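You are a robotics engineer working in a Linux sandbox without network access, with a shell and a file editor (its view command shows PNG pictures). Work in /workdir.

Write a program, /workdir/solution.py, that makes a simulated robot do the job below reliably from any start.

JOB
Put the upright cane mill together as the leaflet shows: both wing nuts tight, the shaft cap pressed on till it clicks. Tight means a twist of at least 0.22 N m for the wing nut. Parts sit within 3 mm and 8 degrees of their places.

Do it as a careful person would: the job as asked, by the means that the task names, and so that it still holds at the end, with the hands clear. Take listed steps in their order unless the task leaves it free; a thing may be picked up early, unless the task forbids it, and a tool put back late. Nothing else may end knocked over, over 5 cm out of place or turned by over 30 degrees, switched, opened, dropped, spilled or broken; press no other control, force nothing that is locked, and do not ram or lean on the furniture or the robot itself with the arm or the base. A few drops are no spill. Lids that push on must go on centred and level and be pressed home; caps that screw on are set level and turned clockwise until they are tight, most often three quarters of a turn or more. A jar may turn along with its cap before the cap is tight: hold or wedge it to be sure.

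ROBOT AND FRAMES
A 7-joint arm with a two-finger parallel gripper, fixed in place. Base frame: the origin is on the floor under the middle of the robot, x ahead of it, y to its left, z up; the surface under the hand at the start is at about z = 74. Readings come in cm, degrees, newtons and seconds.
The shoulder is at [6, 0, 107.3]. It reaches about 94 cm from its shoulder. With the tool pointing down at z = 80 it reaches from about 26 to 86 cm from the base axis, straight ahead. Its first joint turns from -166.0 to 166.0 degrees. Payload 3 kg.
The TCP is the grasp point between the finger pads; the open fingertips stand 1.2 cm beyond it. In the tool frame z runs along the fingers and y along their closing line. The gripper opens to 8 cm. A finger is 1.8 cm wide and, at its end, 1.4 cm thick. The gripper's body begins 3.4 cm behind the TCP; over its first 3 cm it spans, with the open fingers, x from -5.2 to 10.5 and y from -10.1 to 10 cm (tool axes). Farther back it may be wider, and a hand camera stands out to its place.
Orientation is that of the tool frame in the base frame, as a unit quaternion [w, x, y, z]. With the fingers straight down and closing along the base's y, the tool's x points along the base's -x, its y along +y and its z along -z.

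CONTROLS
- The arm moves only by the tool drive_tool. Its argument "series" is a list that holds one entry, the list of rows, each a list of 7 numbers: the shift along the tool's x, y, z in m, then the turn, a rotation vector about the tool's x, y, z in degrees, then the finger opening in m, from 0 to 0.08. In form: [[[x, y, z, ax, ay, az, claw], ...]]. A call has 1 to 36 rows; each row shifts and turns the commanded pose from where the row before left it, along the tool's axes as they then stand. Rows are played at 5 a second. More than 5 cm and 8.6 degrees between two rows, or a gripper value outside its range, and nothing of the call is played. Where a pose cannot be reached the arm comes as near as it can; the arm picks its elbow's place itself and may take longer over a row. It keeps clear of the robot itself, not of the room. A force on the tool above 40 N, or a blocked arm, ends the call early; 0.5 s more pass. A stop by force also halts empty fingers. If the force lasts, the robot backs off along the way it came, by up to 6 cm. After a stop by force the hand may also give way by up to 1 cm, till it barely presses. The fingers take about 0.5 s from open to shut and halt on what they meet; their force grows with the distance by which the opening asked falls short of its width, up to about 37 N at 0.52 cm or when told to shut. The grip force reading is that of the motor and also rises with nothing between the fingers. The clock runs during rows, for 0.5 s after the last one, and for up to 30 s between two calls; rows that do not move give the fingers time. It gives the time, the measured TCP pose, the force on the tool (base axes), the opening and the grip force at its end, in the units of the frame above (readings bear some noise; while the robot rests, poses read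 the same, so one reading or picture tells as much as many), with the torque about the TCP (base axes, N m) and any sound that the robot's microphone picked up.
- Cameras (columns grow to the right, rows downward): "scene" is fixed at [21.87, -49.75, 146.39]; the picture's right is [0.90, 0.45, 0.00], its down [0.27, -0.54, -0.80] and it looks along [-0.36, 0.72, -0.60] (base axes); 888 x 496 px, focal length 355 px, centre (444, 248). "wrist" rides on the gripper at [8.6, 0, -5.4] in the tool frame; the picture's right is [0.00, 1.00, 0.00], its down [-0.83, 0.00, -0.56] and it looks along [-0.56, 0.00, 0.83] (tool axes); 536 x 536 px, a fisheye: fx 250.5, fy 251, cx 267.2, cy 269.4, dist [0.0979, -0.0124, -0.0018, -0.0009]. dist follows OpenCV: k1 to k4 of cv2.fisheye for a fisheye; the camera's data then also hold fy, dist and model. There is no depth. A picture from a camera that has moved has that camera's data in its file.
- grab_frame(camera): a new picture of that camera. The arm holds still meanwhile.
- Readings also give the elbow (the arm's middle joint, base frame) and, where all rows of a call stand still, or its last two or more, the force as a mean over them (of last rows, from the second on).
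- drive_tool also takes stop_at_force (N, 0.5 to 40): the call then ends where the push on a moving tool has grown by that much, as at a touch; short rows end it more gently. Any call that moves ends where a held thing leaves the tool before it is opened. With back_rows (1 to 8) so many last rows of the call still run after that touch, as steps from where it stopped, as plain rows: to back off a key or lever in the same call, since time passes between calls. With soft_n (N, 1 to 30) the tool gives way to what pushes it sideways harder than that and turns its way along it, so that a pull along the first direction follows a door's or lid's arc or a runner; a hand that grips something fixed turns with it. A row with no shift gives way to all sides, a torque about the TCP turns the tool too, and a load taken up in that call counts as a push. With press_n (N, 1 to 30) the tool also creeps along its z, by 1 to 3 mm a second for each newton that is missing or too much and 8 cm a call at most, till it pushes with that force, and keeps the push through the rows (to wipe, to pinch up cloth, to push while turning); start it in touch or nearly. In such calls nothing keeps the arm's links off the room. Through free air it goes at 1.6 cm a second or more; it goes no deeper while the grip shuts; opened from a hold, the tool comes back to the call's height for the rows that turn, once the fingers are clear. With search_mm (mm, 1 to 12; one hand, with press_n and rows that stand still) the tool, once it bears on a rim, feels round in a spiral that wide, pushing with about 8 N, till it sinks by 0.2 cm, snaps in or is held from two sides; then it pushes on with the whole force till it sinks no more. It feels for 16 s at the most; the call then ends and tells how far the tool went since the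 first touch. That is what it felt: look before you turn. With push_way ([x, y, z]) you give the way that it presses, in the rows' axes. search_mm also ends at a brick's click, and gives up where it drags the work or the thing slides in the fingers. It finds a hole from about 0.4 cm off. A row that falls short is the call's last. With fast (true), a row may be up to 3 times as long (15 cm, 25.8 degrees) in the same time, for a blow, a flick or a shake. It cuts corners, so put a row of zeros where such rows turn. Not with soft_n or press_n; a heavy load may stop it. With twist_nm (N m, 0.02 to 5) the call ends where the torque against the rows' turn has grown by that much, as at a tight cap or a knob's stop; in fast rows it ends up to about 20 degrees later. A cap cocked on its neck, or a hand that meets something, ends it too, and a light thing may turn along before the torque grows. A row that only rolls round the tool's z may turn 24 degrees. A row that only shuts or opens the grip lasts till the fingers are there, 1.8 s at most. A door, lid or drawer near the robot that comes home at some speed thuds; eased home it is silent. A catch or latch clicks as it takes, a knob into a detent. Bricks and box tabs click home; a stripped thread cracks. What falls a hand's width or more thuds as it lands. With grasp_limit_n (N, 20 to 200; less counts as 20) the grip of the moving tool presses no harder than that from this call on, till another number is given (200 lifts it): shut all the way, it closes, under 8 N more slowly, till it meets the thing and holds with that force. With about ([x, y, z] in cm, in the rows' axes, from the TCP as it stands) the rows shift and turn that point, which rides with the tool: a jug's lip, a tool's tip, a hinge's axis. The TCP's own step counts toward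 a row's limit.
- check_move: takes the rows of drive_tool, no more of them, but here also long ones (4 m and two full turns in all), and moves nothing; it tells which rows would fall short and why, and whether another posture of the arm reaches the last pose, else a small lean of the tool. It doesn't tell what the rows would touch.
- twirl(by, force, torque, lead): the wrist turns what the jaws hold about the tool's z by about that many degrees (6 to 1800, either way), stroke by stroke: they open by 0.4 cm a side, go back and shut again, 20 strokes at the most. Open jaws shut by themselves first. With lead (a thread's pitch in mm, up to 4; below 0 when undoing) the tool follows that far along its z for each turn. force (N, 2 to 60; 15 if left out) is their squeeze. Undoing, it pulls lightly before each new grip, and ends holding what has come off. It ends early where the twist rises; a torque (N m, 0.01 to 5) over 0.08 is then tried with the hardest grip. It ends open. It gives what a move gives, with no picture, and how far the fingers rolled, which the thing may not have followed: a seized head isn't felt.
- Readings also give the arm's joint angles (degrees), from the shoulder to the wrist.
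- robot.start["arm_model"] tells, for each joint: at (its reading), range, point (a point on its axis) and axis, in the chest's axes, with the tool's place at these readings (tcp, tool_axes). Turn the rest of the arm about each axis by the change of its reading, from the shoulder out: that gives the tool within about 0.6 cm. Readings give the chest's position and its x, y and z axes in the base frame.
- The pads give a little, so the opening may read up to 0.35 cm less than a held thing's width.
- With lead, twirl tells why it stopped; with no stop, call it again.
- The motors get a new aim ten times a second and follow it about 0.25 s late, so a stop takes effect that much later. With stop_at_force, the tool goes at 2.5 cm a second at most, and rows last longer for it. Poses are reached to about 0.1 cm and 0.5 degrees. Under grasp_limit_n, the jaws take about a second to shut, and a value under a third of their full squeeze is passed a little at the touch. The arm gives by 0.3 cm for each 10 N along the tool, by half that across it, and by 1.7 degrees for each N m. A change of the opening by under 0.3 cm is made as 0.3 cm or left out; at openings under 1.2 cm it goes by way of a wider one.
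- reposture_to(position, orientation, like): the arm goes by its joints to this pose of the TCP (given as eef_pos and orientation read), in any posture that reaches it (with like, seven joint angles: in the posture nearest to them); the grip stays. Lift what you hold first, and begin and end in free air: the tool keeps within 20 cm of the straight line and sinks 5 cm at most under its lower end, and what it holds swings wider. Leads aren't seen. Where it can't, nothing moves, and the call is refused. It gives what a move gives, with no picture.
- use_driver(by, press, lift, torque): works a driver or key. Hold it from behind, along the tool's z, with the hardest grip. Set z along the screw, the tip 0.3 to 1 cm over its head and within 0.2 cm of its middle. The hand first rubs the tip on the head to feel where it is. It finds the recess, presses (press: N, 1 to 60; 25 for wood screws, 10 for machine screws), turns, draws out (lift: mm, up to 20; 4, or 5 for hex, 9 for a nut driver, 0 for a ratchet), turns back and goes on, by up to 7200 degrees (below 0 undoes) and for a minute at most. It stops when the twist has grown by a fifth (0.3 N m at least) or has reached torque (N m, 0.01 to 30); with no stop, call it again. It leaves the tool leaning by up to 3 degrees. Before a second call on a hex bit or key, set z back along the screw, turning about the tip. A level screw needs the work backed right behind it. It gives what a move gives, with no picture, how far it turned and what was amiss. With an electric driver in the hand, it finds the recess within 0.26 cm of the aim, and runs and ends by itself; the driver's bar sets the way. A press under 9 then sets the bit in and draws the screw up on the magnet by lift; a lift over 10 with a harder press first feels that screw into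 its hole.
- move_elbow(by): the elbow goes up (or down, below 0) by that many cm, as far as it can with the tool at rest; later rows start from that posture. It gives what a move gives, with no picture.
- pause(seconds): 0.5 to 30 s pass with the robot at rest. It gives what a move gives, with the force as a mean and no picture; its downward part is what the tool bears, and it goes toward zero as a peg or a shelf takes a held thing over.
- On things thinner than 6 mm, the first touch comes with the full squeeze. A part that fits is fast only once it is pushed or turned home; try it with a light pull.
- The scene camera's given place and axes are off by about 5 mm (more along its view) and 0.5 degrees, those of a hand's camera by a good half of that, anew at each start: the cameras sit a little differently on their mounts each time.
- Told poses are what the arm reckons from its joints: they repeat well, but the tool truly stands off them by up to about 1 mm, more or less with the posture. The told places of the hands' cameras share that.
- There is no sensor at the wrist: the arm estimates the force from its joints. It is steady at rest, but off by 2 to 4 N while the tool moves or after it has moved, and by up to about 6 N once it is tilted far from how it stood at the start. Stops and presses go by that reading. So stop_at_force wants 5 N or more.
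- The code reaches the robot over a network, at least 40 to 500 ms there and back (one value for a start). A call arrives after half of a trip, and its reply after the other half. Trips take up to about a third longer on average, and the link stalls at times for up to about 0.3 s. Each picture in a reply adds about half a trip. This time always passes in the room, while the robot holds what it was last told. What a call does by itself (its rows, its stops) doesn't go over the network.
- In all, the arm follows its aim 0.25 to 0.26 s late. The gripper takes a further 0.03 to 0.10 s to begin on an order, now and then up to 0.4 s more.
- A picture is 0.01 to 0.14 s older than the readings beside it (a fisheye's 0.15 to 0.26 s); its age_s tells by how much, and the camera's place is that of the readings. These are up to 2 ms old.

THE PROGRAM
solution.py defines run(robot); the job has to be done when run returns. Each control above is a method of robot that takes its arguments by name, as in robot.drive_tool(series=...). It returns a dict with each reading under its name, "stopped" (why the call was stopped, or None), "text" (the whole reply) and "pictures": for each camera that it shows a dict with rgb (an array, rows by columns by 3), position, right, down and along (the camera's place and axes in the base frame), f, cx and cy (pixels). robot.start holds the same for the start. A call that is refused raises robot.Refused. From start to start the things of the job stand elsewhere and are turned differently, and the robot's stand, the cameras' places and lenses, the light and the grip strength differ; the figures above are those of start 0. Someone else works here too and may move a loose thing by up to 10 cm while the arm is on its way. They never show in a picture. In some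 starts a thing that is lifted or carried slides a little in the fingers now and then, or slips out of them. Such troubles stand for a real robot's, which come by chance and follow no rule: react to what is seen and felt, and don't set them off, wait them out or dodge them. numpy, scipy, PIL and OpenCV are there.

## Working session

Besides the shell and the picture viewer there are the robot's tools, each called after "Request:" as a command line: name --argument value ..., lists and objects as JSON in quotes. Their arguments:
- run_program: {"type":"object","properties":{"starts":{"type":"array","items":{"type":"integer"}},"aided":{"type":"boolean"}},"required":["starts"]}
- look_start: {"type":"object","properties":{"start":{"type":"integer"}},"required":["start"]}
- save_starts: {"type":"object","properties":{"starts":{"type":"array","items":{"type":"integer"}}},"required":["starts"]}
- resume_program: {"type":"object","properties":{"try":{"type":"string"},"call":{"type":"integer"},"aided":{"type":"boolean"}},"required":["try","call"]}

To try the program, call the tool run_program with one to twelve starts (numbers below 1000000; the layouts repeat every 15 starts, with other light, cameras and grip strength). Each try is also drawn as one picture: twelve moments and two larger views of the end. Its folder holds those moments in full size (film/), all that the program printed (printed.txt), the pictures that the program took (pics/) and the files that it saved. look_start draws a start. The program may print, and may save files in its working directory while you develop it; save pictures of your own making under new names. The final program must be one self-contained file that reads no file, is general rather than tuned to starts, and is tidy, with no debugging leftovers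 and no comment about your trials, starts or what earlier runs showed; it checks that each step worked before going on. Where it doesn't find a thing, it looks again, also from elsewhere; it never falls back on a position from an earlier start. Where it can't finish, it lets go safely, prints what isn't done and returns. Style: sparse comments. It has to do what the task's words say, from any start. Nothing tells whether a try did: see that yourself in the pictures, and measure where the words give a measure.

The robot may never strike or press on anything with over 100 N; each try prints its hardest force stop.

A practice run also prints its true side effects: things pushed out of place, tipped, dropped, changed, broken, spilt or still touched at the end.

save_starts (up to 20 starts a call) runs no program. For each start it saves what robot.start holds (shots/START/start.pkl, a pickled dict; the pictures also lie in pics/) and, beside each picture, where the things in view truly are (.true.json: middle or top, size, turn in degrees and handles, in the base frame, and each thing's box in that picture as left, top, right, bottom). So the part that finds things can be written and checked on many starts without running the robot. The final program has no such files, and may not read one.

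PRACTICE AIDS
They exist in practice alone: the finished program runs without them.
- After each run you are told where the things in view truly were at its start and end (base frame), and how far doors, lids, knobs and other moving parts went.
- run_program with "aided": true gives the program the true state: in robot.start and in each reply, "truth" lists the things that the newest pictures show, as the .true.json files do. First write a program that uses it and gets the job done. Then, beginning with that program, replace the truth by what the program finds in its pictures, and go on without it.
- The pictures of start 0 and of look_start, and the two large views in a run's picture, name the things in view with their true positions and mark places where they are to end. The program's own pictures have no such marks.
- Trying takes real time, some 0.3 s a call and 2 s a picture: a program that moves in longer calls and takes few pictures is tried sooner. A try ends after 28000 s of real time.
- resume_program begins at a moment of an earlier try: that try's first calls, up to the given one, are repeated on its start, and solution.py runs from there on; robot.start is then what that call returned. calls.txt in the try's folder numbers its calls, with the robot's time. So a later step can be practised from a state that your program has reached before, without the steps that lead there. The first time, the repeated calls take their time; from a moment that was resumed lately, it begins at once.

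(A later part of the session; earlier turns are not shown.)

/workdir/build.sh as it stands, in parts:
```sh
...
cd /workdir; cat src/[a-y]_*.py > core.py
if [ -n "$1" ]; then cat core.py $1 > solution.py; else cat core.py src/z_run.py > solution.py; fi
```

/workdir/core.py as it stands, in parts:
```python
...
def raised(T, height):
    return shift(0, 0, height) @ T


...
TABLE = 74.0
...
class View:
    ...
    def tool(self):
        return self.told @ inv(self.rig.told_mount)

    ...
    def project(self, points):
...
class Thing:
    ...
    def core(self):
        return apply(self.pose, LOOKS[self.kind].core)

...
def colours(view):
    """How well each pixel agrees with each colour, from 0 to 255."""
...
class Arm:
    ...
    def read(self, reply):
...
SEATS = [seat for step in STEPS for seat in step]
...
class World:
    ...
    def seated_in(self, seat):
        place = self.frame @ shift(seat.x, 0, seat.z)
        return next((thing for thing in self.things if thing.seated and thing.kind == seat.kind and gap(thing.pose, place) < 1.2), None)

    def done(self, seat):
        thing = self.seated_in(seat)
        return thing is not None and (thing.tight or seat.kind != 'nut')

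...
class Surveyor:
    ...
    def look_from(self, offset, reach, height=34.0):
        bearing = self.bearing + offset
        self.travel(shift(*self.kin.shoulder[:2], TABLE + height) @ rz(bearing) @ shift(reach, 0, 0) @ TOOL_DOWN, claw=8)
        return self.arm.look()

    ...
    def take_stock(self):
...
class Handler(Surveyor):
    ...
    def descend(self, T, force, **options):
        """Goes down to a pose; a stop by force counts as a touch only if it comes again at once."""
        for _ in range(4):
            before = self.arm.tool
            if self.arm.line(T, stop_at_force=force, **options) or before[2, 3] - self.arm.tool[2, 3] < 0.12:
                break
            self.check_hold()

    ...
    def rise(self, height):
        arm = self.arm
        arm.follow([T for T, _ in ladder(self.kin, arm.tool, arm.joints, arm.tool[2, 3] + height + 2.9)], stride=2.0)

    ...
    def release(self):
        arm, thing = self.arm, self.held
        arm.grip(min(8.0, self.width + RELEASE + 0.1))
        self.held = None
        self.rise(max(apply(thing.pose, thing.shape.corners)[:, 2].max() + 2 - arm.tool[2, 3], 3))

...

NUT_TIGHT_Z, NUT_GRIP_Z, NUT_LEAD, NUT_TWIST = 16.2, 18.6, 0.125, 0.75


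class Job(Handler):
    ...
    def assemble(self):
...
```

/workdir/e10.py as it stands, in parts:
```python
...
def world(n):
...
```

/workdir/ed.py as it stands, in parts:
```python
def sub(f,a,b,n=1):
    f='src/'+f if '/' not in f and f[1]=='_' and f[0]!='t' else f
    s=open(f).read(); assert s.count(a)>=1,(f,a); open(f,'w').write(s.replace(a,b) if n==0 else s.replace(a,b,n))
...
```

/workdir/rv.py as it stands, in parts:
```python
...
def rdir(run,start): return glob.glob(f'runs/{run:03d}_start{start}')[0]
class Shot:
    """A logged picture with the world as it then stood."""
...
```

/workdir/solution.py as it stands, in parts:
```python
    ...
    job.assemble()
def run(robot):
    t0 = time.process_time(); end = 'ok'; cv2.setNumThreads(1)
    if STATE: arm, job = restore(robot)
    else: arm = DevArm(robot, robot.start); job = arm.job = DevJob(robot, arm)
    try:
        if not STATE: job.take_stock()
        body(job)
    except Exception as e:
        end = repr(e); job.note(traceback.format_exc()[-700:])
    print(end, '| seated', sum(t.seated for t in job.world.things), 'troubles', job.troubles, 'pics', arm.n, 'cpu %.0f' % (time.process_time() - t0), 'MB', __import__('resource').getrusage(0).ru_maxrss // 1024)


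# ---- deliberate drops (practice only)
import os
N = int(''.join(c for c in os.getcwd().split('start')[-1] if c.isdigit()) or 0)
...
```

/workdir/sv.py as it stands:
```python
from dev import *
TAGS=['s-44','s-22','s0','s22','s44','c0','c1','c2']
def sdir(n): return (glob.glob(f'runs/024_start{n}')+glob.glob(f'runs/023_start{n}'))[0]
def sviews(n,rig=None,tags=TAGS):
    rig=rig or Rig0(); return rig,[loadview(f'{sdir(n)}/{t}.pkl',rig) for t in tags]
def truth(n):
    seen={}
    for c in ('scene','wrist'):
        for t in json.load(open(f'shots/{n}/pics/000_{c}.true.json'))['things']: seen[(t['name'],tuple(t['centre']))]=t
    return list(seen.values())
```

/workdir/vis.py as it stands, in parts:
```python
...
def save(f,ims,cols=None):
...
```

```bash
cd /workdir && cat src/c_vision.py; cat t_drop.py lg.sh e24.py rv.py ed.py
```

```text
# ---------------------------------------------------------------- pictures and model fitting

def camera_pose(picture):
    T = shift(picture['position'])
    axes = np.array([picture['right'], picture['down'], picture['along']], float).T
    T[:3, :3] = Rotation.from_matrix(axes).as_matrix()
    return T


class View:
    """One picture. A wrist picture follows rig.mount, the calibrated place of the camera on the tool."""

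    def __init__(self, picture, rig=None, opening=8.0):
        self.picture, self.rgb = picture, np.ascontiguousarray(picture['rgb'])
        self.focal = self.fx, self.fy = float(picture['f']), float(picture.get('fy', picture['f']))
        self.centre = self.cx, self.cy = float(picture['cx']), float(picture['cy'])
        self.dist = [float(k) for k in picture['dist']] if picture.get('model') == 'fisheye' else None
        self.told, self.rig, self.opening = camera_pose(picture), rig, opening
        lab = cv2.cvtColor(self.rgb.astype(np.float32) / 255, cv2.COLOR_RGB2Lab)
        lab[..., 0] = 20 * np.sqrt(lab[..., 0] + 4)
        self.lab, self.colours = cv2.GaussianBlur(lab, (0, 0), 0.6), None

    @property
    def tool(self):
        return self.told @ inv(self.rig.told_mount)

    @property
    def pose(self):
        return self.told if self.rig is None else self.tool @ self.rig.mount

    @property
    def eye(self):
        return self.pose[:3, 3]

    def _stretch(self, angle):
        k, square = self.dist, angle * angle
        return 1 + square * (k[0] + square * (k[1] + square * (k[2] + square * k[3])))

    def project(self, points):
        pose, points = self.pose, np.asarray(points)
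        x, y, z = np.tensordot(pose[:3, :3].T.astype(points.dtype), points - pose[:3, 3].astype(points.dtype), (1, -1))
        if self.dist is None:
            scale = 1 / np.maximum(z, 1e-3)
        else:
            r = np.sqrt(x * x + y * y) + 1e-9
            angle = np.minimum(np.arctan2(r, z), 1.5)
            scale = angle * self._stretch(angle) / r
        return np.stack([self.cx + self.fx * scale * x, self.cy + self.fy * scale * y], -1)

    def rays(self, pixels):
        xy = (np.asarray(pixels, float) - self.centre) / self.focal
        r = np.linalg.norm(xy, axis=-1, keepdims=True) + 1e-9
        angle = np.arctan(r)
        if self.dist is not None:
            for _ in range(8):
                angle = r / self._stretch(angle)
        return np.concatenate([xy / r * np.sin(angle), np.cos(angle)], -1) @ self.pose[:3, :3].T

    def on_level(self, pixels, z):
        rays = self.rays(pixels)
        return self.eye + rays * (z - self.eye[2]) / np.minimum(rays[..., 2:], -1e-3)

    def inside(self, pixels, margin=4):
        height, width = self.rgb.shape[:2]
        ok = ((pixels >= margin) & (pixels < np.array([width, height]) - 1 - margin)).all(-1)
        if self.dist is not None:
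            ok &= np.linalg.norm((pixels - self.centre) / self.focal, axis=-1) < 1.17
        return ok

    def hand(self):
        if self.rig is None:
            return []
        return [(PALM, self.tool)] + [(FINGER, T) for T in finger_poses(self.tool, self.opening)]

    def sees(self, points, blockers=(), past_hand=False):
        seen = self.inside(self.project(points))
        for shape, T in [*([] if past_hand else self.hand()), *blockers]:
            back = inv(T)
            seen[seen] = ~shape.hides(apply(back, points[seen]), apply(back, self.eye))
        return seen

    def grain(self):
        """The way that the colour changes, as a vector at twice its angle; its length is under 127."""
        dy, dx = np.gradient(self.lab, axis=(0, 1))
        parts = np.dstack([(dx * dx - dy * dy).sum(2), 2 * (dx * dy).sum(2), (dx * dx + dy * dy).sum(2)])
        return np.round(127 * parts[..., :2] / (parts[..., 2:] + 6)).astype(np.int8)

    def sample(self, pixels, image=None):
        flat = pixels.reshape(len(pixels), -1, 2).astype(np.float32)
        out = cv2.remap(self.lab if image is None else image, flat, None, cv2.INTER_LINEAR,
                        borderMode=cv2.BORDER_REPLICATE)
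        return out.reshape(pixels.shape[:-1] + out.shape[2:])


def visible_edges(shape, T, view, blockers=(), only=None):
    points, tangents, tags = shape.contour(apply(inv(T), view.eye))
    points, tangents = apply(T, points), tangents @ T[:3, :3].T
    keep = view.sees(points, blockers, shape is PAD_MARKS) & (np.abs((unit(points - view.eye) * tangents).sum(1)) < 0.97)
    if only:
        keep &= np.array([tag.startswith(only) for tag in tags], bool)
    return points[keep], tangents[keep], tags[keep]


def match_edges(view, points, tangents, reach):
    """For each edge point: its miss in pixels, the miss's gradient in space, and a weight."""
    pixels = view.project(points)
    jacobian = np.stack([(view.project(points + 0.01 * e) - pixels) / 0.01 for e in np.eye(3)], -1)
    along = unit((jacobian @ tangents[..., None])[..., 0])
    across = along[:, ::-1] * [1, -1]
    steps = np.arange(-reach - 1, reach + 1.01, 0.5)
    line = pixels[:, None] + steps[:, None] * across[:, None]
    colour = np.mean([view.sample(line + k * along[:, None]) for k in (-1, 0, 1)], 0)
    slope = np.linalg.norm(colour[:, 2:] - colour[:, :-2], axis=-1)
    inner, steps = slope[:, 1:-1], steps[2:-2]
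    peaks = np.where((inner >= slope[:, :-2]) & (inner > slope[:, 2:]), inner, 0)
    best = (np.sqrt(peaks) * np.exp(-(steps / reach) ** 2)).argmax(1)
    rows = np.arange(len(points))
    left, top, right = (slope[rows, best + k] for k in range(3))
    miss = steps[best] + 0.25 * np.clip((left - right) / np.minimum(left - 2 * top + right, -1e-6), -1, 1)
    strength = peaks[rows, best]
    return miss, (across[:, None] @ jacobian)[:, 0], strength ** 2 / (strength ** 2 + 25)


def edge_share(shape, T, views, blockers=(), only=None):
    """The share of the visible edges that the pictures show; near pictures count for more."""
    found, total = 0.0, 1e-9
    for view in views:
        points, tangents, _ = visible_edges(shape, T, view, blockers, only)
        if len(points):
            miss, _, weight = match_edges(view, points, tangents, 2)
            nearness = min(1.5, 25 / np.linalg.norm(view.eye - points.mean(0)))
            found, total = found + nearness * weight @ np.exp(-miss ** 2), total + nearness * len(points)
    return found / total


FLAT = (1, 1, 0, 0, 0, 1)
SLIDE = (1, 1, 0, 0, 0, 0)
FREE = (1, 1, 1, 1, 1, 1)


def fit(shape, T, views, freedom=FLAT, reaches=(5, 3, 2, 1.5), blockers=(), only=None, axes=None, pivot=(0, 0, 0)):
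    """Moves a pose onto the edges in the pictures and tells what share of them it explains.

    freedom scales the expected shifts (0.5 cm) and turns (10 degrees) along the given axes.
    """
    axes = np.eye(3) if axes is None else axes[:3, :3]
    scale = np.array(freedom) * np.repeat([0.5, np.radians(10)], 3)
    total, share = np.zeros(6), 0.0
    for reach in reaches:
        terms = []
        for view in views:
            points, tangents, _ = visible_edges(shape, T, view, blockers, only)
            if len(points):
                terms.append((points, *match_edges(view, points, tangents, reach)))
        if sum(len(term[0]) for term in terms) < 10:
            return T, 0.0
        points, miss, gradient, weight = (np.concatenate(column) for column in zip(*terms))
        centre = apply(T, pivot)
        A = np.hstack([gradient @ axes, np.cross(points - centre, gradient) @ axes]) * scale
        step = np.zeros(6)
        for _ in range(6):
            w = weight / (1 + ((miss - A @ step) / (0.3 * reach)) ** 2)
            step = np.linalg.solve((A.T * w) @ A + 4 * np.eye(6), (A.T * w) @ miss - 4 * total)
        total += step
        share = float(np.mean(weight * np.exp(-(miss - A @ step) ** 2)))
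        step *= scale
        T = shift(axes @ step[:3]) @ spin(axes @ np.degrees(step[3:]), centre) @ T
    return T, share


def align(shape, T, views, spread, blockers=(), axes=None, pivot=(0, 0, 0), only=None):
    """Searches round a pose for the one whose edges run most like those in the pictures.

    spread holds the shifts (cm) and turns (degrees) to try along the given axes.
    """
    axes, random, count = np.eye(3) if axes is None else axes[:3, :3], np.random.default_rng(0), 300
    centre, tries, score = apply(T, pivot), np.zeros((count, 6)), np.zeros(count)
    poses, spread = np.tile(T, (count, 1, 1)), np.array(spread, float)
    for blur, shrink in ((4, 1), (4, 0.6), (3, 0.4), (2, 0.3), (2, 0.2), (1, 0.12), (1, 0.06)):
        best, order = poses[score.argmax()], np.argsort(-score)
        tries = np.repeat(tries[order[:count // 15]], 15, 0)
        tries += random.normal(0, shrink, (count, 6)) * spread * (np.arange(count) % 15 > 0)[:, None]
        poses = np.tile(np.eye(4), (count, 1, 1))
        poses[:, :3, :3] = Rotation.from_rotvec(tries[:, 3:] @ axes.T, degrees=True).as_matrix()
        poses[:, :3, 3] = centre + tries[:, :3] @ axes.T - poses[:, :3, :3] @ centre
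        poses, score, total = poses @ T, np.zeros(count), 1e-9
        for view in views:
            points, tangents, _ = visible_edges(shape, best, view, blockers, only)
            if len(points):
                stride = len(points) // 150 + 1
                ends = apply(inv(best), np.vstack([points[::stride], (points + 0.02 * tangents)[::stride]]))
                a, b = np.split(view.project(apply_all(poses, ends)), 2, 1)
                x, y = np.moveaxis(unit(b - a), -1, 0)
                grain = view.sample(a, cv2.GaussianBlur(view.grain / np.float32(127), (0, 0), blur))
                score += stride * (grain[..., 0] * (y * y - x * x) - 2 * grain[..., 1] * x * y).sum(1)
                total += len(points)
        score = score / total - 0.004 * ((tries / np.maximum(spread, 1e-9)) ** 2).sum(1)
    return poses[score.argmax()]


def find_pads(rig, views):
    """Shifts the camera's mount so that the finger pads lie where the mean of the pictures shows them."""
    mean = View({**views[0].picture, 'rgb': np.mean([view.rgb for view in views], 0).astype(np.uint8)}, rig)
    tries = [fit(PAD_MARKS, mean.tool @ shift(offset), [mean], (1, 1, 1, 0, 0, 0), (3, 2, 1.5))
             for offset in cuboid(*[(-0.5, -0.25, 0, 0.25, 0.5)] * 3)]
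    pads = max(tries, key=lambda found: found[1] - 0.1 * gap(found[0], mean.tool))[0]
    rig.mount = inv(pads) @ mean.tool @ rig.mount


def calibrate(rig, views, things, fingers=True, reaches=(8, 6, 4, 3, 2, 2, 1.5, 1.5)):
    """Fits the wrist camera's mount together with the poses of [shape, pose] things that stand level."""
    size = 6 + 4 * len(things)
    prior = np.diag([1 / 0.3 ** 2] * 3 + [1 / np.radians(0.4) ** 2] * 3 + [1, 1, 1e5, 10] * len(things))
    total = np.zeros(size)
    for reach in reaches:
        blocks = []
        for view in views:
            tool = view.tool
            targets = [(k, shape, T) for k, (shape, T) in enumerate(things)]
            targets += [(None, PAD_MARKS, tool)] * (fingers and view.opening > 7.9)
            for k, shape, T in targets:
                others = [thing for i, thing in enumerate(things) if i != k]
                points, tangents, _ = visible_edges(shape, T, view, others)
                if not len(points):
                    continue
                miss, gradient, weight = match_edges(view, points, tangents, reach)
                A = np.zeros((len(points), size))
                A[:, :3] = -gradient @ tool[:3, :3]
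                A[:, 3:6] = -np.cross(points - view.eye, gradient) @ tool[:3, :3]
                if k is not None:
                    A[:, 6 + 4 * k:9 + 4 * k] = gradient
                    A[:, 9 + 4 * k] = np.cross(points - T[:3, 3], gradient)[:, 2]
                blocks.append((A, miss, weight))
        A, miss, weight = (np.concatenate(column) for column in zip(*blocks))
        step = np.zeros(size)
        for _ in range(6):
            w = weight / (1 + ((miss - A @ step) / (0.3 * reach)) ** 2)
            step = np.linalg.solve((A.T * w) @ A + prior, (A.T * w) @ miss - prior @ total)
        total += step
        rig.mount = shift(step[:3]) @ spin(np.degrees(step[3:6]), rig.mount[:3, 3]) @ rig.mount
        for thing, move in zip(things, step[6:].reshape(-1, 4)):
            thing[1] = shift(move[:3]) @ thing[1] @ rz(np.degrees(move[3]))
    return float(np.mean(weight * np.exp(-(miss - A @ step) ** 2)))



# ---- deliberate drops (practice only)
import os
N = int(''.join(c for c in os.getcwd().split('start')[-1] if c.isdigit()) or 0)
RNG = np.random.default_rng(N)
SETS = [dict(bush=[1, 1, 0, 1, 0, 0, 1, 0, 1]), dict(long=[1, 2], short=[1, 0, 1]), dict(gear=[1, 1, 0, 2, 0, 1]), dict(plate=[1, 2], cap=[1, 2]),
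        dict(nut=[1, 1, 0, 1], cap=[1]), dict(crank=[2, 1], cap=[2, 1]), dict(crank=[2, 2], gear=[1, 0, 1]), dict(bush=[0, 0, 0, 1, 1, 0, 1], nut=[1], crank=[1])]
DROPS = {k: list(v) for k, v in SETS[N % len(SETS)].items()}
def insert(s, move, seat):
    todo = DROPS.get(seat.kind)
    how = todo.pop(0) if todo and not s.world.sits_in(s.held, seat) else 0
    if how:
        arm = s.arm
        if how == 1:
            back = unit((s.held.pose - move.goal)[:3, 3] * [1, 1, 0])
            s.travel(shift(back * RNG.uniform(0.7, 6)) @ raised(move.goal, seat.entry + 1.5 + 3 * (seat.kind != 'plate') * RNG.random()) @ inv(s.grip), move.to_joints)
        else:
            s.rise(RNG.uniform(4, 16))
        s.note(f'DROP {seat.kind} at {apply(inv(s.world.frame), (arm.tool @ s.grip)[:3, 3])}')
        arm.grip(min(8, s.width + 2)); arm.play([arm.tool] * 4); arm.grip(0)
        s.check_hold()
    return Job.insert(s, move, seat)
def tighten(s, nut): nut.tight = True
DevJob.insert, DevJob.tighten = insert, tighten
def body(job):
    work_on = job.work_on
    def limited(seat):
        if not any(DROPS.values()) and not any(not job.world.done(x) for x in SEATS if x.kind in DROPS): raise SystemError('drops done')
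        work_on(seat)
    job.work_on = limited
    job.assemble()
#!/bin/bash
# short log from the first trouble on
awk '/DROP|TROUBLE/{f=1} f' runs/$(printf %03d $1)_start$2/log.txt | grep -v 'travel\|elbow\|stroke\|  close \[\|  aim \|in hand\|plan cost\|  seen \|lowered\|  grip \|confirm \[\|lost view\|slipped out | None\|    \[\|^  \|Traceback\|looking for' | sed 's/array(//g; s/stopped in row.*//' | cut -c1-${3:-110}
from replay import *
import sys
class R(Replay):
    def __init__(s,d,n):
        s.d=d; sh=Shot(d,n); s.world,s.kin,s.arm=sh.world,sh.kin,sh.rig; s.k=n; s.held=None; s.sh=sh
if __name__=='__main__':
    j=R(rdir(30,52),57); t=min(j.world.loose('short'),key=lambda t:gap(t.pose,j.world.frame)); j.find_again(t,np.array([57,8.8,99]))
    print(apply(inv(j.world.frame),t.pose[:3,3]))
from sv import *
def rdir(run,start): return glob.glob(f'runs/{run:03d}_start{start}')[0]
class Shot:
    """A logged picture with the world as it then stood."""
    def __init__(s,d,n):
        s.p=p=load(f'{d}/v{n:03d}.pkl'); W=load(f'{d}/world.pkl') if glob.glob(f'{d}/world.pkl') else None
        s.rig=Rig0(); s.rig.mount,s.rig.told_mount=(W['mount'],W['told_mount']) if W else (p['mount'],p['told_mount'])
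        s.view=View(p,s.rig,p['grip']); s.view.n=n
        s.kin=Kinematics(load('shots/0/start.pkl'))
        s.world=w=World(s.kin)
        if W: s.kin.__dict__.update(W.get('kin',{})); w.cells,w.on_table=W['cells'].astype(float),W['on_table']; s.tone=s.rig.tone=W['tone']
        for k,T,sc,seated in p['things']:
            t=Thing(k,T,sc); t.seated=seated; w.things.append(t)
        s.held=p['held'] and w.things[p['held'][0]]; s.grip=p['held'] and p['held'][1]; s.joints=p['joints']
        if s.held: s.held.pose=s.view.tool@s.grip
    def job(s):
        j=Job.__new__(Job); j.world,j.kin,j.tone,j.held,j.grip=s.world,s.kin,s.tone,s.held or None,s.grip; j.note=print; return j
    def image(s,size=420,half=None,kinds=None,centre=None,g=.8):
        items=[(t.shape,t.pose) for t in s.world.things if kinds is None or t.kind in kinds]
        im=overlay(s.view,items,size,centre=((268,268) if half is None else (267,330)) if centre is None else centre,half=half or 268,g=g)
        cv2.putText(im,'v%d'%s.view.n,(4,16),0,.5,(255,255,0),1); return im
def sheet(d,ns,cols=3,**k): save('v/a.png',[Shot(d,n).image(**k) for n in ns],cols)
def sub(f,a,b,n=1):
    f='src/'+f if '/' not in f and f[1]=='_' and f[0]!='t' else f
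    s=open(f).read(); assert s.count(a)>=1,(f,a); open(f,'w').write(s.replace(a,b) if n==0 else s.replace(a,b,n))
def cut(f,a,b,new):
    """Replaces from the start of a up to the start of b (None: the end)."""
    f='src/'+f; s=open(f).read(); i=s.index(a); j=len(s) if b is None else s.index(b,i+1); open(f,'w').write(s[:i]+new+s[j:])
```

```bash
cd /workdir && sed -n 1,40p src/a_geom.py && sed -n 1,185p src/b_shapes.py | cut -c1-170
```

```text
"""Assembles the upright cane mill. Lengths are in cm, angles in degrees, poses are 4x4 matrices."""
import collections
import copy
import functools
import itertools

import cv2
import numpy as np
from scipy import ndimage
from scipy.spatial import ConvexHull, cKDTree
from scipy.spatial.transform import Rotation

EX, EY, UP = np.eye(3)
TOOL_DOWN = np.diag([-1.0, 1.0, -1.0, 1.0])


# ---------------------------------------------------------------- geometry

def unit(v):
    v = np.asarray(v, float)
    return v / (np.linalg.norm(v, axis=-1, keepdims=True) + 1e-12)


def shift(*xyz):
    T = np.eye(4)
    T[:3, 3] = xyz[0] if len(xyz) == 1 else xyz
    return T


def spin(rotvec, pivot=(0, 0, 0)):
    T = np.eye(4)
    T[:3, :3] = Rotation.from_rotvec(rotvec, degrees=True).as_matrix()
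    T[:3, 3] = pivot - T[:3, :3] @ pivot
    return T


def rx(angle):
    return spin(EX * angle)



# ---------------------------------------------------------------- the parts and the hand

TABLE = 74.0
PITCH = 5.1
POST_X = 11.5
TRAY_Z = 3.6
BOSS_Z = 5.6
POST_Z = 14.8
STUD_Z = 17.8
RACK_Z = 2.6
TEETH = 14


def rounded_box(x, y, radius, steps=5):
    return np.vstack([ring(radius, 4 * steps, phase=90 * k)[:steps + 1, :2] + [sx * (x - radius), sy * (y - radius)]
                      for k, (sx, sy) in enumerate([(1, 1), (-1, 1), (-1, -1), (1, -1)])])


def hexagon(flats):
    return ring(flats / np.sqrt(3), 6, phase=30)


def make_frame():
    """x runs to the right as seen from the spout, which lies on the -y side."""
    s = Shape(0.3, 0.6)
    tray = rounded_box(13.4, 5.0, 2.0)
    for sign in (-1, 1):
        s.body(cuboid((-12, 12), (4.7 * sign, 4.95 * sign), (2, TRAY_Z + 0.75)))
        s.body(cuboid((13.05 * sign, 13.35 * sign), (-3.5, 3.5), (2, TRAY_Z + 0.75)))
        s.body(np.vstack([cuboid((9.8 * sign, 12.6 * sign), (-8.8, 8.8), (0, 0.4)),
                          cuboid((10.2 * sign, 12.2 * sign), (-4.5, 4.5), (2.6,))]))
    s.body(cuboid((-1.4, 1.4), (-9.0, -4.5), (2.2, 4.0)))
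    s.body(np.vstack([np.c_[tray, np.full(len(tray), z)] for z in (2.0, TRAY_Z)]))
    s.outline(tray, TRAY_Z + 0.8, tag='tray')
    for x in (-PITCH, 0, PITCH):
        s.round(1.79, TRAY_Z, BOSS_Z, at=(x, 0), rims=(False, True), tag=f'boss{x}')
        s.circle(1.075, BOSS_Z - 0.03, at=(x, 0), tag=f'bore{x}')
    for x in (-POST_X, POST_X):
        s.round(1.3, TRAY_Z, POST_Z, 1.1, at=(x, 0), rims=(False, True), tag=f'post{x}')
        s.round(0.39, POST_Z, STUD_Z - 0.15, at=(x, 0), rims=(False, False), tag=f'stud{x}')
        s.round(0.39, STUD_Z - 0.15, STUD_Z, 0.3, at=(x, 0), rims=(False, True), tag=f'studtip{x}')
    return s


def make_bush():
    s = Shape()
    s.round(1.0, 0.06, 1.4, rims=(True, False), tag='barrel')
    s.round(1.48, 1.4, 2.18, tag='flange')
    s.circle(0.78, 2.2, tag='bore')
    return s


def make_gear():
    s = Shape()
    tooth = np.array([[2.1, -0.27], [2.5, -0.23], [2.85, -0.07], [2.85, 0.07], [2.5, 0.23], [2.1, 0.27]])
    teeth = [apply(rz(k * 360 / TEETH), np.c_[tooth, np.zeros(6)]) for k in range(TEETH)]
    s.prism(np.vstack(teeth), 0, 1.2, solid=False, uprights=False, tag='teeth')
    s.body(np.vstack([ring(2.12, 20), ring(2.12, 20, 1.2)]))
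    for t in teeth:
        s.body(np.vstack([t, t + UP * 1.2]))
    s.round(1.35, 1.2, 2.2, rims=(False, True), tag='hub')
    s.outline(hexagon(1.7), 2.2, walls=False, tag='hex')
    return s


def make_roller(long):
    s = Shape(0.2)
    s.round(0.69, 0.1, 2.0, rims=(False, False), tag='stub')
    s.round(2.43, 2.05, 7.83, tag='drum')
    s.prism(hexagon(1.55), 7.85, 9.8, tag='hex')
    if long:
        s.round(0.69, 9.8, 12.4, rims=(False, True), tag='journal')
        s.prism(hexagon(1.1), 12.5, 15.5, tag='drive')
        s.round(0.4, 15.5, 17.05, rims=(False, False), tag='tip')
        s.round(0.4, 17.05, 17.2, 0.27, rims=(False, True), tag='tipend')
    else:
        s.round(0.69, 9.8, 12.9, rims=(False, False), tag='journal')
        s.round(0.69, 12.9, 13.1, 0.53, rims=(False, True), tag='tipend')
    return s


def make_plate():
    s = Shape(0.3)
    s.prism(rounded_box(13.5, 2.32, 2.1), 0, 1.4, uprights=False, tag='plate')
    for z, up in ((0, -1), (1.4, 1)):
        for x, radius in ((-POST_X, 0.47), (-PITCH, 1.09), (0, 1.09), (PITCH, 1.09), (POST_X, 0.47)):
            s.circle(radius, z, (0, up), (0, up), (x, 0), f'hole{x}')
    return s


def make_nut():
    s = Shape(0.12)
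    s.round(0.95, 0, 1.3, 0.73, tag='body')
    s.circle(0.48, 0, (0, -1), (0, -1), tag='bore')
    wing = np.array([[0.85, 0.3], [1.33, 0.38], [2.18, 1.5], [2.15, 2.05], [1.85, 2.38], [1.3, 2.3], [0.68, 1.25]])
    for turn in (0, 180):
        s.prism(wing, -0.17, 0.17, rz(turn) @ rx(90), uprights=False, tag='wing')
    return s


def make_cap():
    s = Shape()
    s.round(1.1, 0.03, 1.2, rims=(True, False), tag='side')
    s.round(1.1, 1.2, 1.45, 1.16, rims=(False, False), tag='bead')
    s.round(1.16, 1.45, 1.92, 0.92, rims=(False, True), tag='crown')
    return s


def make_crank():
    """The hub's foot is the origin; the arm runs along x."""
    s = Shape(0.25)
    s.round(1.28, 0, 3.35, tag='hub')
    s.outline(hexagon(1.12), 3.38, walls=False, tag='hex')
    s.prism([(0.5, -0.87), (15.4, -0.87), (15.4, 0.87), (0.5, 0.87)], 2.45, 3.35, uprights=False, tag='arm')
    s.round(1.2, 4.6, 8.6, at=(14.75, 0), rims=(False, False), tag='handle')
    s.body(np.vstack([ring(0.8, 12, 3.35), ring(1.15, 12, 4.6), ring(1.15, 12, 8.6), ring(0.9, 12, 9.6)]) + [14.75, 0, 0])
    return s


def make_rack():
    s = Shape(0.5, 0.8)
    s.prism([(-12, -10), (12, -10), (12, 10), (-12, 10)], 0, RACK_Z, uprights=False, tag='board')
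    s.body(cuboid((3.2, 5.4), (-8.4, -3.0), (RACK_Z, 5.0)))
    for x in (-8, 0, 8):
        s.circle(0.8, RACK_Z, at=(x, 5), tag='hole')
    return s


def make_leaflet():
    s = Shape(0.8, 1.0)
    card = [(-21, 0), (21, 0), (21, 30), (-21, 30)]
    s.outline(card, 0, walls=False, T=rx(62), tag='card')
    s.body(np.vstack([apply(rx(62), np.c_[card, np.zeros(4)]), cuboid((-21, 21), (15,), (0,))]))
    return s


def make_finger():
    """The finger on the +y side, its pad's face at y = 0."""
    s = Shape()
    s.body(cuboid((-0.92, 0.92), (0, 1.5), (-0.62, 1.22)))
    s.body(np.vstack([cuboid((-0.92, 0.92), (0.75, 1.6), (-0.55,)), cuboid((-1.08, 1.08), (1.6, 2.7), (-2.5,))]))
    s.body(cuboid((-1.08, 1.08), (0.9, 2.7), (-4.0, -2.5)))
    return s


def make_pad_marks():
    """The edges of the two pads with the fingers wide open."""
    s = Shape(0.06)
    for flip in (1, -1):
        for a, b, face in (((0.87, 0.15, 0.9), (0.87, 0.75, 0.9), EX), ((0.87, 0.93, -0.4), (0.87, 0.93, 0.75), EX),
                           ((0.87, 1.45, -0.4), (0.87, 1.45, 0.75), EX), ((-0.83, 0.15, -0.58), (-0.83, 0.65, -0.58), EX),
                           ((-0.65, 0.8, -0.58), (0.65, 0.8, -0.58), -UP)):
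            s.line(*(np.array([a, b]) + 4 * EY) * [1, flip, 1], face)
    return s


def make_palm():
    s = Shape()
    s.body(np.vstack([cuboid((-1.6, 1.6), (-9.6, 9.6), (-3.6,)), cuboid((-2.2, 2.2), (-10.3, 10.3), (-4.8,)),
                      cuboid((-2.7, 2.7), (-10.3, 10.3), (-11.0,))]))
    return s


def make_hand():
    """All that is fixed to the tool, apart from the fingers."""
    s = make_palm()
    s.body(cuboid((-5.25, -2.5), (-1.7, 1.7), (-8.6, -4.7)))
    s.body(apply(shift(9.2, 0, -6.9) @ ry(-34), cuboid((-1.35, 1.35), (-1.35, 1.35), (-1.3, 1.3))))
    s.body(np.vstack([cuboid((2.5,), (-0.6, 0.6), (-10.5, -9.0)), cuboid((8.5,), (-0.6, 0.6), (-8.2, -6.6))]))
    s.body(cuboid((-4.2, 4.2), (-10.3, 10.8), (-16.5, -11.5)))
    s.body(np.vstack([ring(5.0, 8, -11.0), ring(5.5, 8, -27.0)]))
    return s


HAND = make_hand()
FRAME, FINGER, PAD_MARKS, PALM = make_frame(), make_finger(), make_pad_marks(), make_palm()
SHAPES = {'bush': make_bush(), 'gear': make_gear(), 'short': make_roller(False), 'long': make_roller(True),
          'plate': make_plate(), 'nut': make_nut(), 'cap': make_cap(), 'crank': make_crank(),
          'frame': FRAME, 'rack': make_rack(), 'leaflet': make_leaflet()}


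def finger_poses(tool, opening):
    return [tool @ rz(turn) @ shift(0, opening / 2, 0) for turn in (0, 180)]
```

```bash
cd /workdir && ls runs | tail -20; ./lg.sh 32 84 130 | head -70; cat e30.py; cat replay.py
```

```text
030_start53
030_start55
030_start58
030_start59
031_start60
031_start62
031_start64
031_start67
031_start68
031_start70
031_start73
031_start74
032_start80
032_start81
032_start82
032_start83
032_start84
032_start85
032_start86
032_start87
 742 DROP nut at [15.43  2.37 22.24]
 743    !  ['heard: thud'] [74.58  2.6  97.26] [ 2.9  2.  -5.5] 6.24
 756   16.0 ([79.6,  2.4, 75.2]), 0, '0.85 0.36')
 769   close ([79.6,  2.4, 75.2]), 0, '0.89 0.37') view 101
 769   16.0 None
 769   32.0 None
 812   200.0 ([52.3, 83.3, 74.7]), 117, '0.84 0.38')
 833   close ([53.3, 83.9, 74.3]), 129, '0.31 0.31') view 110
 833   200.0 ([ 73.8, -23.5,  74.7]), 117, '0.93 0.36')
 862   close ([ 73.8, -23.5,  74.7]), 117, '0.99 0.34') view 112
 862   200.0 None
 862 fetch nut from [ 73.8 -23.5  74.7]
 916   16.0 ([ 68.4, -20.8,  74.7]), 117, '0.81 0.27')
 924   close ([ 68.2, -20.5,  74.7]), 117, '0.96 0.39') view 118
 924   16.0 None
 924   32.0 ([79.6,  2.4, 75.2]), 0, '0.82 0.37')
 939   close ([79.6,  2.4, 75.2]), 0, '0.89 0.35') view 120
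 939   32.0 None
 973   200.0 None
 973 mount nut from [ 68.2 -20.5  74.7]
1005   16.0 ([ 68.2, -20.5,  74.7]), 117, '1.09 0.39')
1014   close ([ 68.4, -20.7,  74.7]), 117, '0.86 0.21') view 132
1014   16.0 None
1014   32.0 ([75.9, 11.9, 90.9]), 117, '0.84 0.28')
1037   close ([74.8, 13.1, 90.5]), 71, '0.22 0.25') view 135
1037   32.0 ([79.6,  2.5, 75.2]), 0, '0.92 0.36')
1067   close ([79.6,  2.5, 75.2]), 0, '1.02 0.41') view 137
1067   32.0 ([ 44.3, -14.3,  74.7]), 117, '0.81 0.16')
1092   close ([ 43.7, -13.8,  74. ]), 124, '-0.00 0.18') view 139
1124   200.0 None
1124 TROUBLE there is no way to get at the nut | None
1143 drag nut from [79.6  2.5 75.2]
1165   pressed [ 0.22 -0.16 -0.55] F [-0.1 -0.2  8.1] way [-4.24 -4.24  0.  ] tilt 0
1168   dragged [-3.95 -4.22 -0.39] F [3.2 3.9 8.1] None
1179   16.0 ([76.4, -1.1, 75.2]), 0, '1.03 0.45')
1192   close ([76.4, -1.1, 75.2]), 0, '0.97 0.39') view 151
1192   16.0 None
1192   32.0 ([ 68.2, -20.5,  74.7]), 117, '1.17 0.47')
1223   close ([ 68.2, -20.5,  74.7]), 117, '1.04 0.43') view 153
1223 mount nut from [ 68.2 -20.5  74.7]
1242   16.0 ([ 68.2, -20.5,  74.7]), 117, '1.06 0.37')
1251   close ([ 68.2, -20.5,  74.7]), 117, '0.99 0.35') view 158
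1251   16.0 None
1251   32.0 None
1281   200.0 None
1317 DROP nut at [16.14 -0.74 22.14]
1318    !  ['heard: thud'] [71.51  1.8  97.35] [ 2.   2.9 -2.9] 6.24
1330   16.0 ([76.3, -1.1, 75.2]), 0, '0.92 0.41')
1343   close ([71.2,  2.9, 75.2]), 0, '1.10 0.41') view 172
1343 mount nut from [71.2  2.9 75.2]
1358 TROUBLE the hand met something on its way down | 
1360 mount nut from [71.2  2.9 75.2]
1368 TROUBLE the hand met something on its way down | 
1370 mount nut from [71.2  2.9 75.2]
1379 TROUBLE the hand met something on its way down | 
1381 mount nut from [71.2  2.9 75.2]
1394 TROUBLE the hand met something on its way down | 
1396 mount nut from [71.2  2.9 75.2]
1411 TROUBLE the hand met something on its way down | 
1413 mount nut from [71.2  2.9 75.2]
1428 TROUBLE the hand met something on its way down | 
1431 mount nut from [71.2  2.9 75.2]
1446 TROUBLE the hand met something on its way down | 
<run_path>.Trouble: a nut could not be put in

from e24 import *
import time
np.set_printoptions(precision=2,suppress=True,linewidth=200)
def again(run,start,n,kind,pt,near=None):
    j=R(rdir(run,start),n); j.n=n
    t=min(j.world.loose(kind),key=lambda t:np.linalg.norm(t.core[:2]-(near or pt)[:2]))
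    t0=time.time(); j.find_again(t,np.array(pt)); print('=>',t.core,tilt_of(t.pose),t.pose[:3,2],'%.0fs'%(time.time()-t0)); return j,t
if __name__=='__main__':
    j,t=again(31,74,42,'bush',[44.6,43,94.5])
    job=Job.__new__(Job); job.world=j.world
    t0=time.time(); print(j.world.on_mill(t),[(round(w[0],1),w[2].__name__,w[3].__qualname__) for w in job.ways_to_free(t,last_seat(t))],time.time()-t0)
    pickle.dump((t.pose),open('v/bush74.pkl','wb'))
from rv import *
import resource,time
class Replay(Job):
    """Replays the pictures of a logged try, in order."""
    def __init__(s,d):
        n=int(d.split('start')[1]); s.d=d; s.k=0; W=load(d+'/world.pkl'); s.W=W
        s.kin=Kinematics(load(f'shots/{n%15}/start.pkl')); s.kin.__dict__.update(W.get('kin',{})); s.world=World(s.kin); s.held=None
        s.arm=Rig0(); s.arm.told_mount=W['told_mount']; s.arm.mount=W['told_mount'].copy(); s.arm.average_mount=lambda:None
    def next(s):
        s.k+=1; p=load(f'{s.d}/v{s.k:03d}.pkl'); v=View(p,s.arm,p['grip']); v.n=s.k; return v
    def find_bearing(s): return s.W['bearing']
    def sweep(s): return [s.next() for _ in range(7)]
    def inspect(s,point,count=2,lowest=15): return [s.next() for _ in range(count)]
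    def note(s,t): print(t)
if __name__=='__main__':
    import sys,cProfile,pstats
    cv2.setNumThreads(1)
    j=Replay(rdir(*map(int,sys.argv[1:3]))); print('base MB',resource.getrusage(0).ru_maxrss//1024, 'cpu',time.process_time())
    pr=cProfile.Profile(); pr.runcall(j.take_stock)
    print('views',j.k,'MB',resource.getrusage(0).ru_maxrss//1024,'cpu',time.process_time())
    pstats.Stats(pr).sort_stats('cumtime').print_stats(22)
```

```bash
cd /workdir && python3 - <<'E'
from ed import *
s=open('src/k_job.py').read()
s+='''
    def stand_clear(self):
        """Puts down what is still in the hand and takes the hand away from the mill."""
        for step in (self.recover, self.let_go, lambda: self.rise(10), lambda: self.look_from(0, 40, 42.0)):
            with contextlib.suppress(Trouble):
                step()

    def let_go(self):
        """Lowers the held thing till it rests on something, and opens the fingers."""
        if self.held:
            self.descend(raised(self.arm.tool, TABLE + 1.5 - self.arm.tool[2, 3]), 8, stride=1.0)
            self.release()

    def left_undone(self):
        if not self.world.things:
            return ['the whole job']
        return [f'{"tightening a" if self.world.seated_in(seat) else "putting in a"} {NAMES.get(seat.kind, seat.kind)}'
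                for seat in SEATS if not self.world.done(seat)]
'''
open('src/k_job.py','w').write(s)
sub('k_job.py',"NUT_TIGHT_Z, NUT_GRIP_Z, NUT_LEAD, NUT_TWIST = 16.2, 18.6, 0.125, 0.75\n","NUT_TIGHT_Z, NUT_GRIP_Z, NUT_LEAD, NUT_TWIST = 16.2, 18.6, 0.125, 0.75\nNAMES = {'long': 'long roller', 'short': 'short roller', 'nut': 'wing nut', 'cap': 'shaft cap'}\n")
sub('a_geom.py','import copy\n','import contextlib\nimport copy\n')
open('src/z_run.py','w').write('''

def run(robot):
    cv2.setNumThreads(1)
    job = Job(robot, Arm(robot, robot.start))
    try:
        job.take_stock()
        job.assemble()
    except Exception as trouble:
        print(f'Stopped: {trouble}')
    job.stand_clear()
    undone = job.left_undone()
    print('Not done: ' + ', '.join(undone) if undone else 'The mill is assembled.')
''')
open('strip.py','w').write('''import re,ast,sys
s=open('core.py').read()+open('src/z_run.py').read()
s=s.replace("""
    def note(self, text):
        pass
""","")
s=re.sub(r"(?m)^ *self\\.note\\(.*\\)\\n","",s)
s=re.sub(r"(?m)^.*  # dev\\n","",s)
ast.parse(s); assert 'note' not in s and 'getattr' not in s
open('solution.py','w').write(s)
''')
open('build.sh','w').write('#!/bin/bash\ncd /workdir; cat src/[a-y]_*.py > core.py; python3 strip.py\n')
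E
./build.sh && grep -n "as trouble" solution.py; grep -n "pass$" solution.py; wc -l solution.py
grep -c "nowhere in sight" runs/0{25,26,27,28,29,30,31}_*/log.txt | grep -v ':0'; grep -c "thud, thud" runs/0{25,26,27,28,29,30,31,32}_*/log.txt | grep -v ':0'
```

```text
2410:        except Trouble as trouble:
2415:            except Trouble as trouble:
2491:    except Exception as trouble:
2416:                pass
2495 solution.py
runs/027_start24/log.txt:1
runs/029_start31/log.txt:2
runs/030_start52/log.txt:3
runs/031_start68/log.txt:1
runs/031_start70/log.txt:1
runs/031_start74/log.txt:1
runs/032_start83/log.txt:1
runs/032_start85/log.txt:1
runs/032_start86/log.txt:1
runs/032_start87/log.txt:2
```

```bash
cd /workdir && rm -f v/a.png; python3 - <<'E'
from rv import *
d=rdir(32,84)
ims=[]
for n,pt in ((101,[79.6,2.4,75.2]),(112,[73.8,-23.5,74.7]),(118,[68.2,-20.5,74.7]),(132,[68.2,-20.5,74.7]),(172,[71.2,2.9,75.2]),(137,[79.6,2.4,75.2])):
    s=Shot(d,n); c=s.view.project(np.array([pt]))[0]
    x,y=c.astype(int); h=60
    im=np.pad(s.view.rgb,((h,h),(h,h),(0,0)))[y:y+2*h,x:x+2*h]
    st=np.pad(colours(s.view)['steel'],h)[y:y+2*h,x:x+2*h]
    ims+= [cv2.resize(im,(300,300),interpolation=cv2.INTER_CUBIC), cv2.resize(np.dstack([st]*3),(300,300))]
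save('v/a.png',ims,4)
E
tail -n 60 runs/032_start84/log.txt | cut -c1-170 | head -30
```

```text
1316     travel [ -40.   58.   37.   73.   38.   96. -121.] for [ -17.   51.    1.   71.   62.  109. -130.] off 0.09 0.4 
1317     elbow [ -27.   53.   16.   72.   53.  104. -127.] off 0.10 0.4 
1317 DROP nut at [16.14 -0.74 22.14]
1318    !  ['heard: thud'] [71.51  1.8  97.35] [ 2.   2.9 -2.9] 6.24
1320 TROUBLE the nut slipped out | None
1320   lost view 168
1320 looking for the nut near [71.5  1.8 97.4]
1324     travel [  -0.   22.    2.   98.   -1.   60. -118.] for [   2.   22.   -0.   99.   -0.   59. -118.] off 0.09 0.3 
1330     travel [ 20.   0.  -9. 133. -17.  36.  52.] for [ 10.   1.  -0. 132. -16.  36.  52.] off 0.04 0.5 
1330   16.0 (array([76.3, -1.1, 75.2]), 0, '0.92 0.41')
1338     travel [  7.  39. -10.  89.   8.  52.  25.] for [-1. 39. -0. 89. -0. 52. 29.] off 0.23 0.3 
1343     travel [-14.  40.  10.  87.  -8.  53. -92.] for [ -7.  39.  -0.  88.  -0.  53. -97.] off 0.06 0.2 
1343     [(array([71.2,  2.9, 75.2]), 0, '1.10 0.41'), (array([76.3, -1.1, 75.2]), 3, '0.90 0.33'), (array([71.2,  2.9, 75.3]), 1, '1.10 0.41')]
1343   close (array([71.2,  2.9, 75.2]), 0, '1.10 0.41') view 172
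1343 mount nut from [71.2  2.9 75.2]
1352     travel [ -24.   42.   24.   94.   14.   57. -119.] for [  -4.   40.    0.   93.   32.   62. -129.] off 0.02 0.1 
1352   seen nut moved [-0.02  0.01  0.  ] turn [ 0.    0.   -1.01] share 0.47 colour 0.48
1352   plan cost 2.6 tilt 30>30 [  -7.   50.    4.   91.   32.   54. -131.]
1358 TROUBLE the hand met something on its way down | stopped in row 2: the force on the tool changed by as much as was asked; the commanded pose now lies on the row's li
1360 mount nut from [71.2  2.9 75.2]
1362     travel [ -25.   42.   25.   95.   14.   56. -118.] for [  -4.   40.    0.   94.   33.   61. -128.] off 0.05 0.0 
1362   seen nut moved [ 0.01 -0.02  0.  ] turn [0.   0.   0.49] share 0.45 colour 0.47
1362   plan cost 4.2 tilt 30>30 [  -7.   50.    4.   91.   32.   55. -131.]
1368 TROUBLE the hand met something on its way down | stopped in row 2: the force on the tool changed by as much as was asked; the commanded pose now lies on the row's li
1370 mount nut from [71.2  2.9 75.2]
1373     travel [ -26.   43.   26.   95.   14.   56. -118.] for [  -4.   40.    0.   94.   32.   62. -128.] off 0.09 0.3 
1373   seen nut moved [0. 0. 0.] turn [ 0.   0.  -0.7] share 0.44 colour 0.46
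1373   plan cost 5.5 tilt 30>30 [  -7.   50.    4.   91.   32.   54. -130.]
1379 TROUBLE the hand met something on its way down | stopped in row 2: the force on the tool changed by as much as was asked; the commanded pose now lies on the row's li
1381 mount nut from [71.2  2.9 75.2]
```

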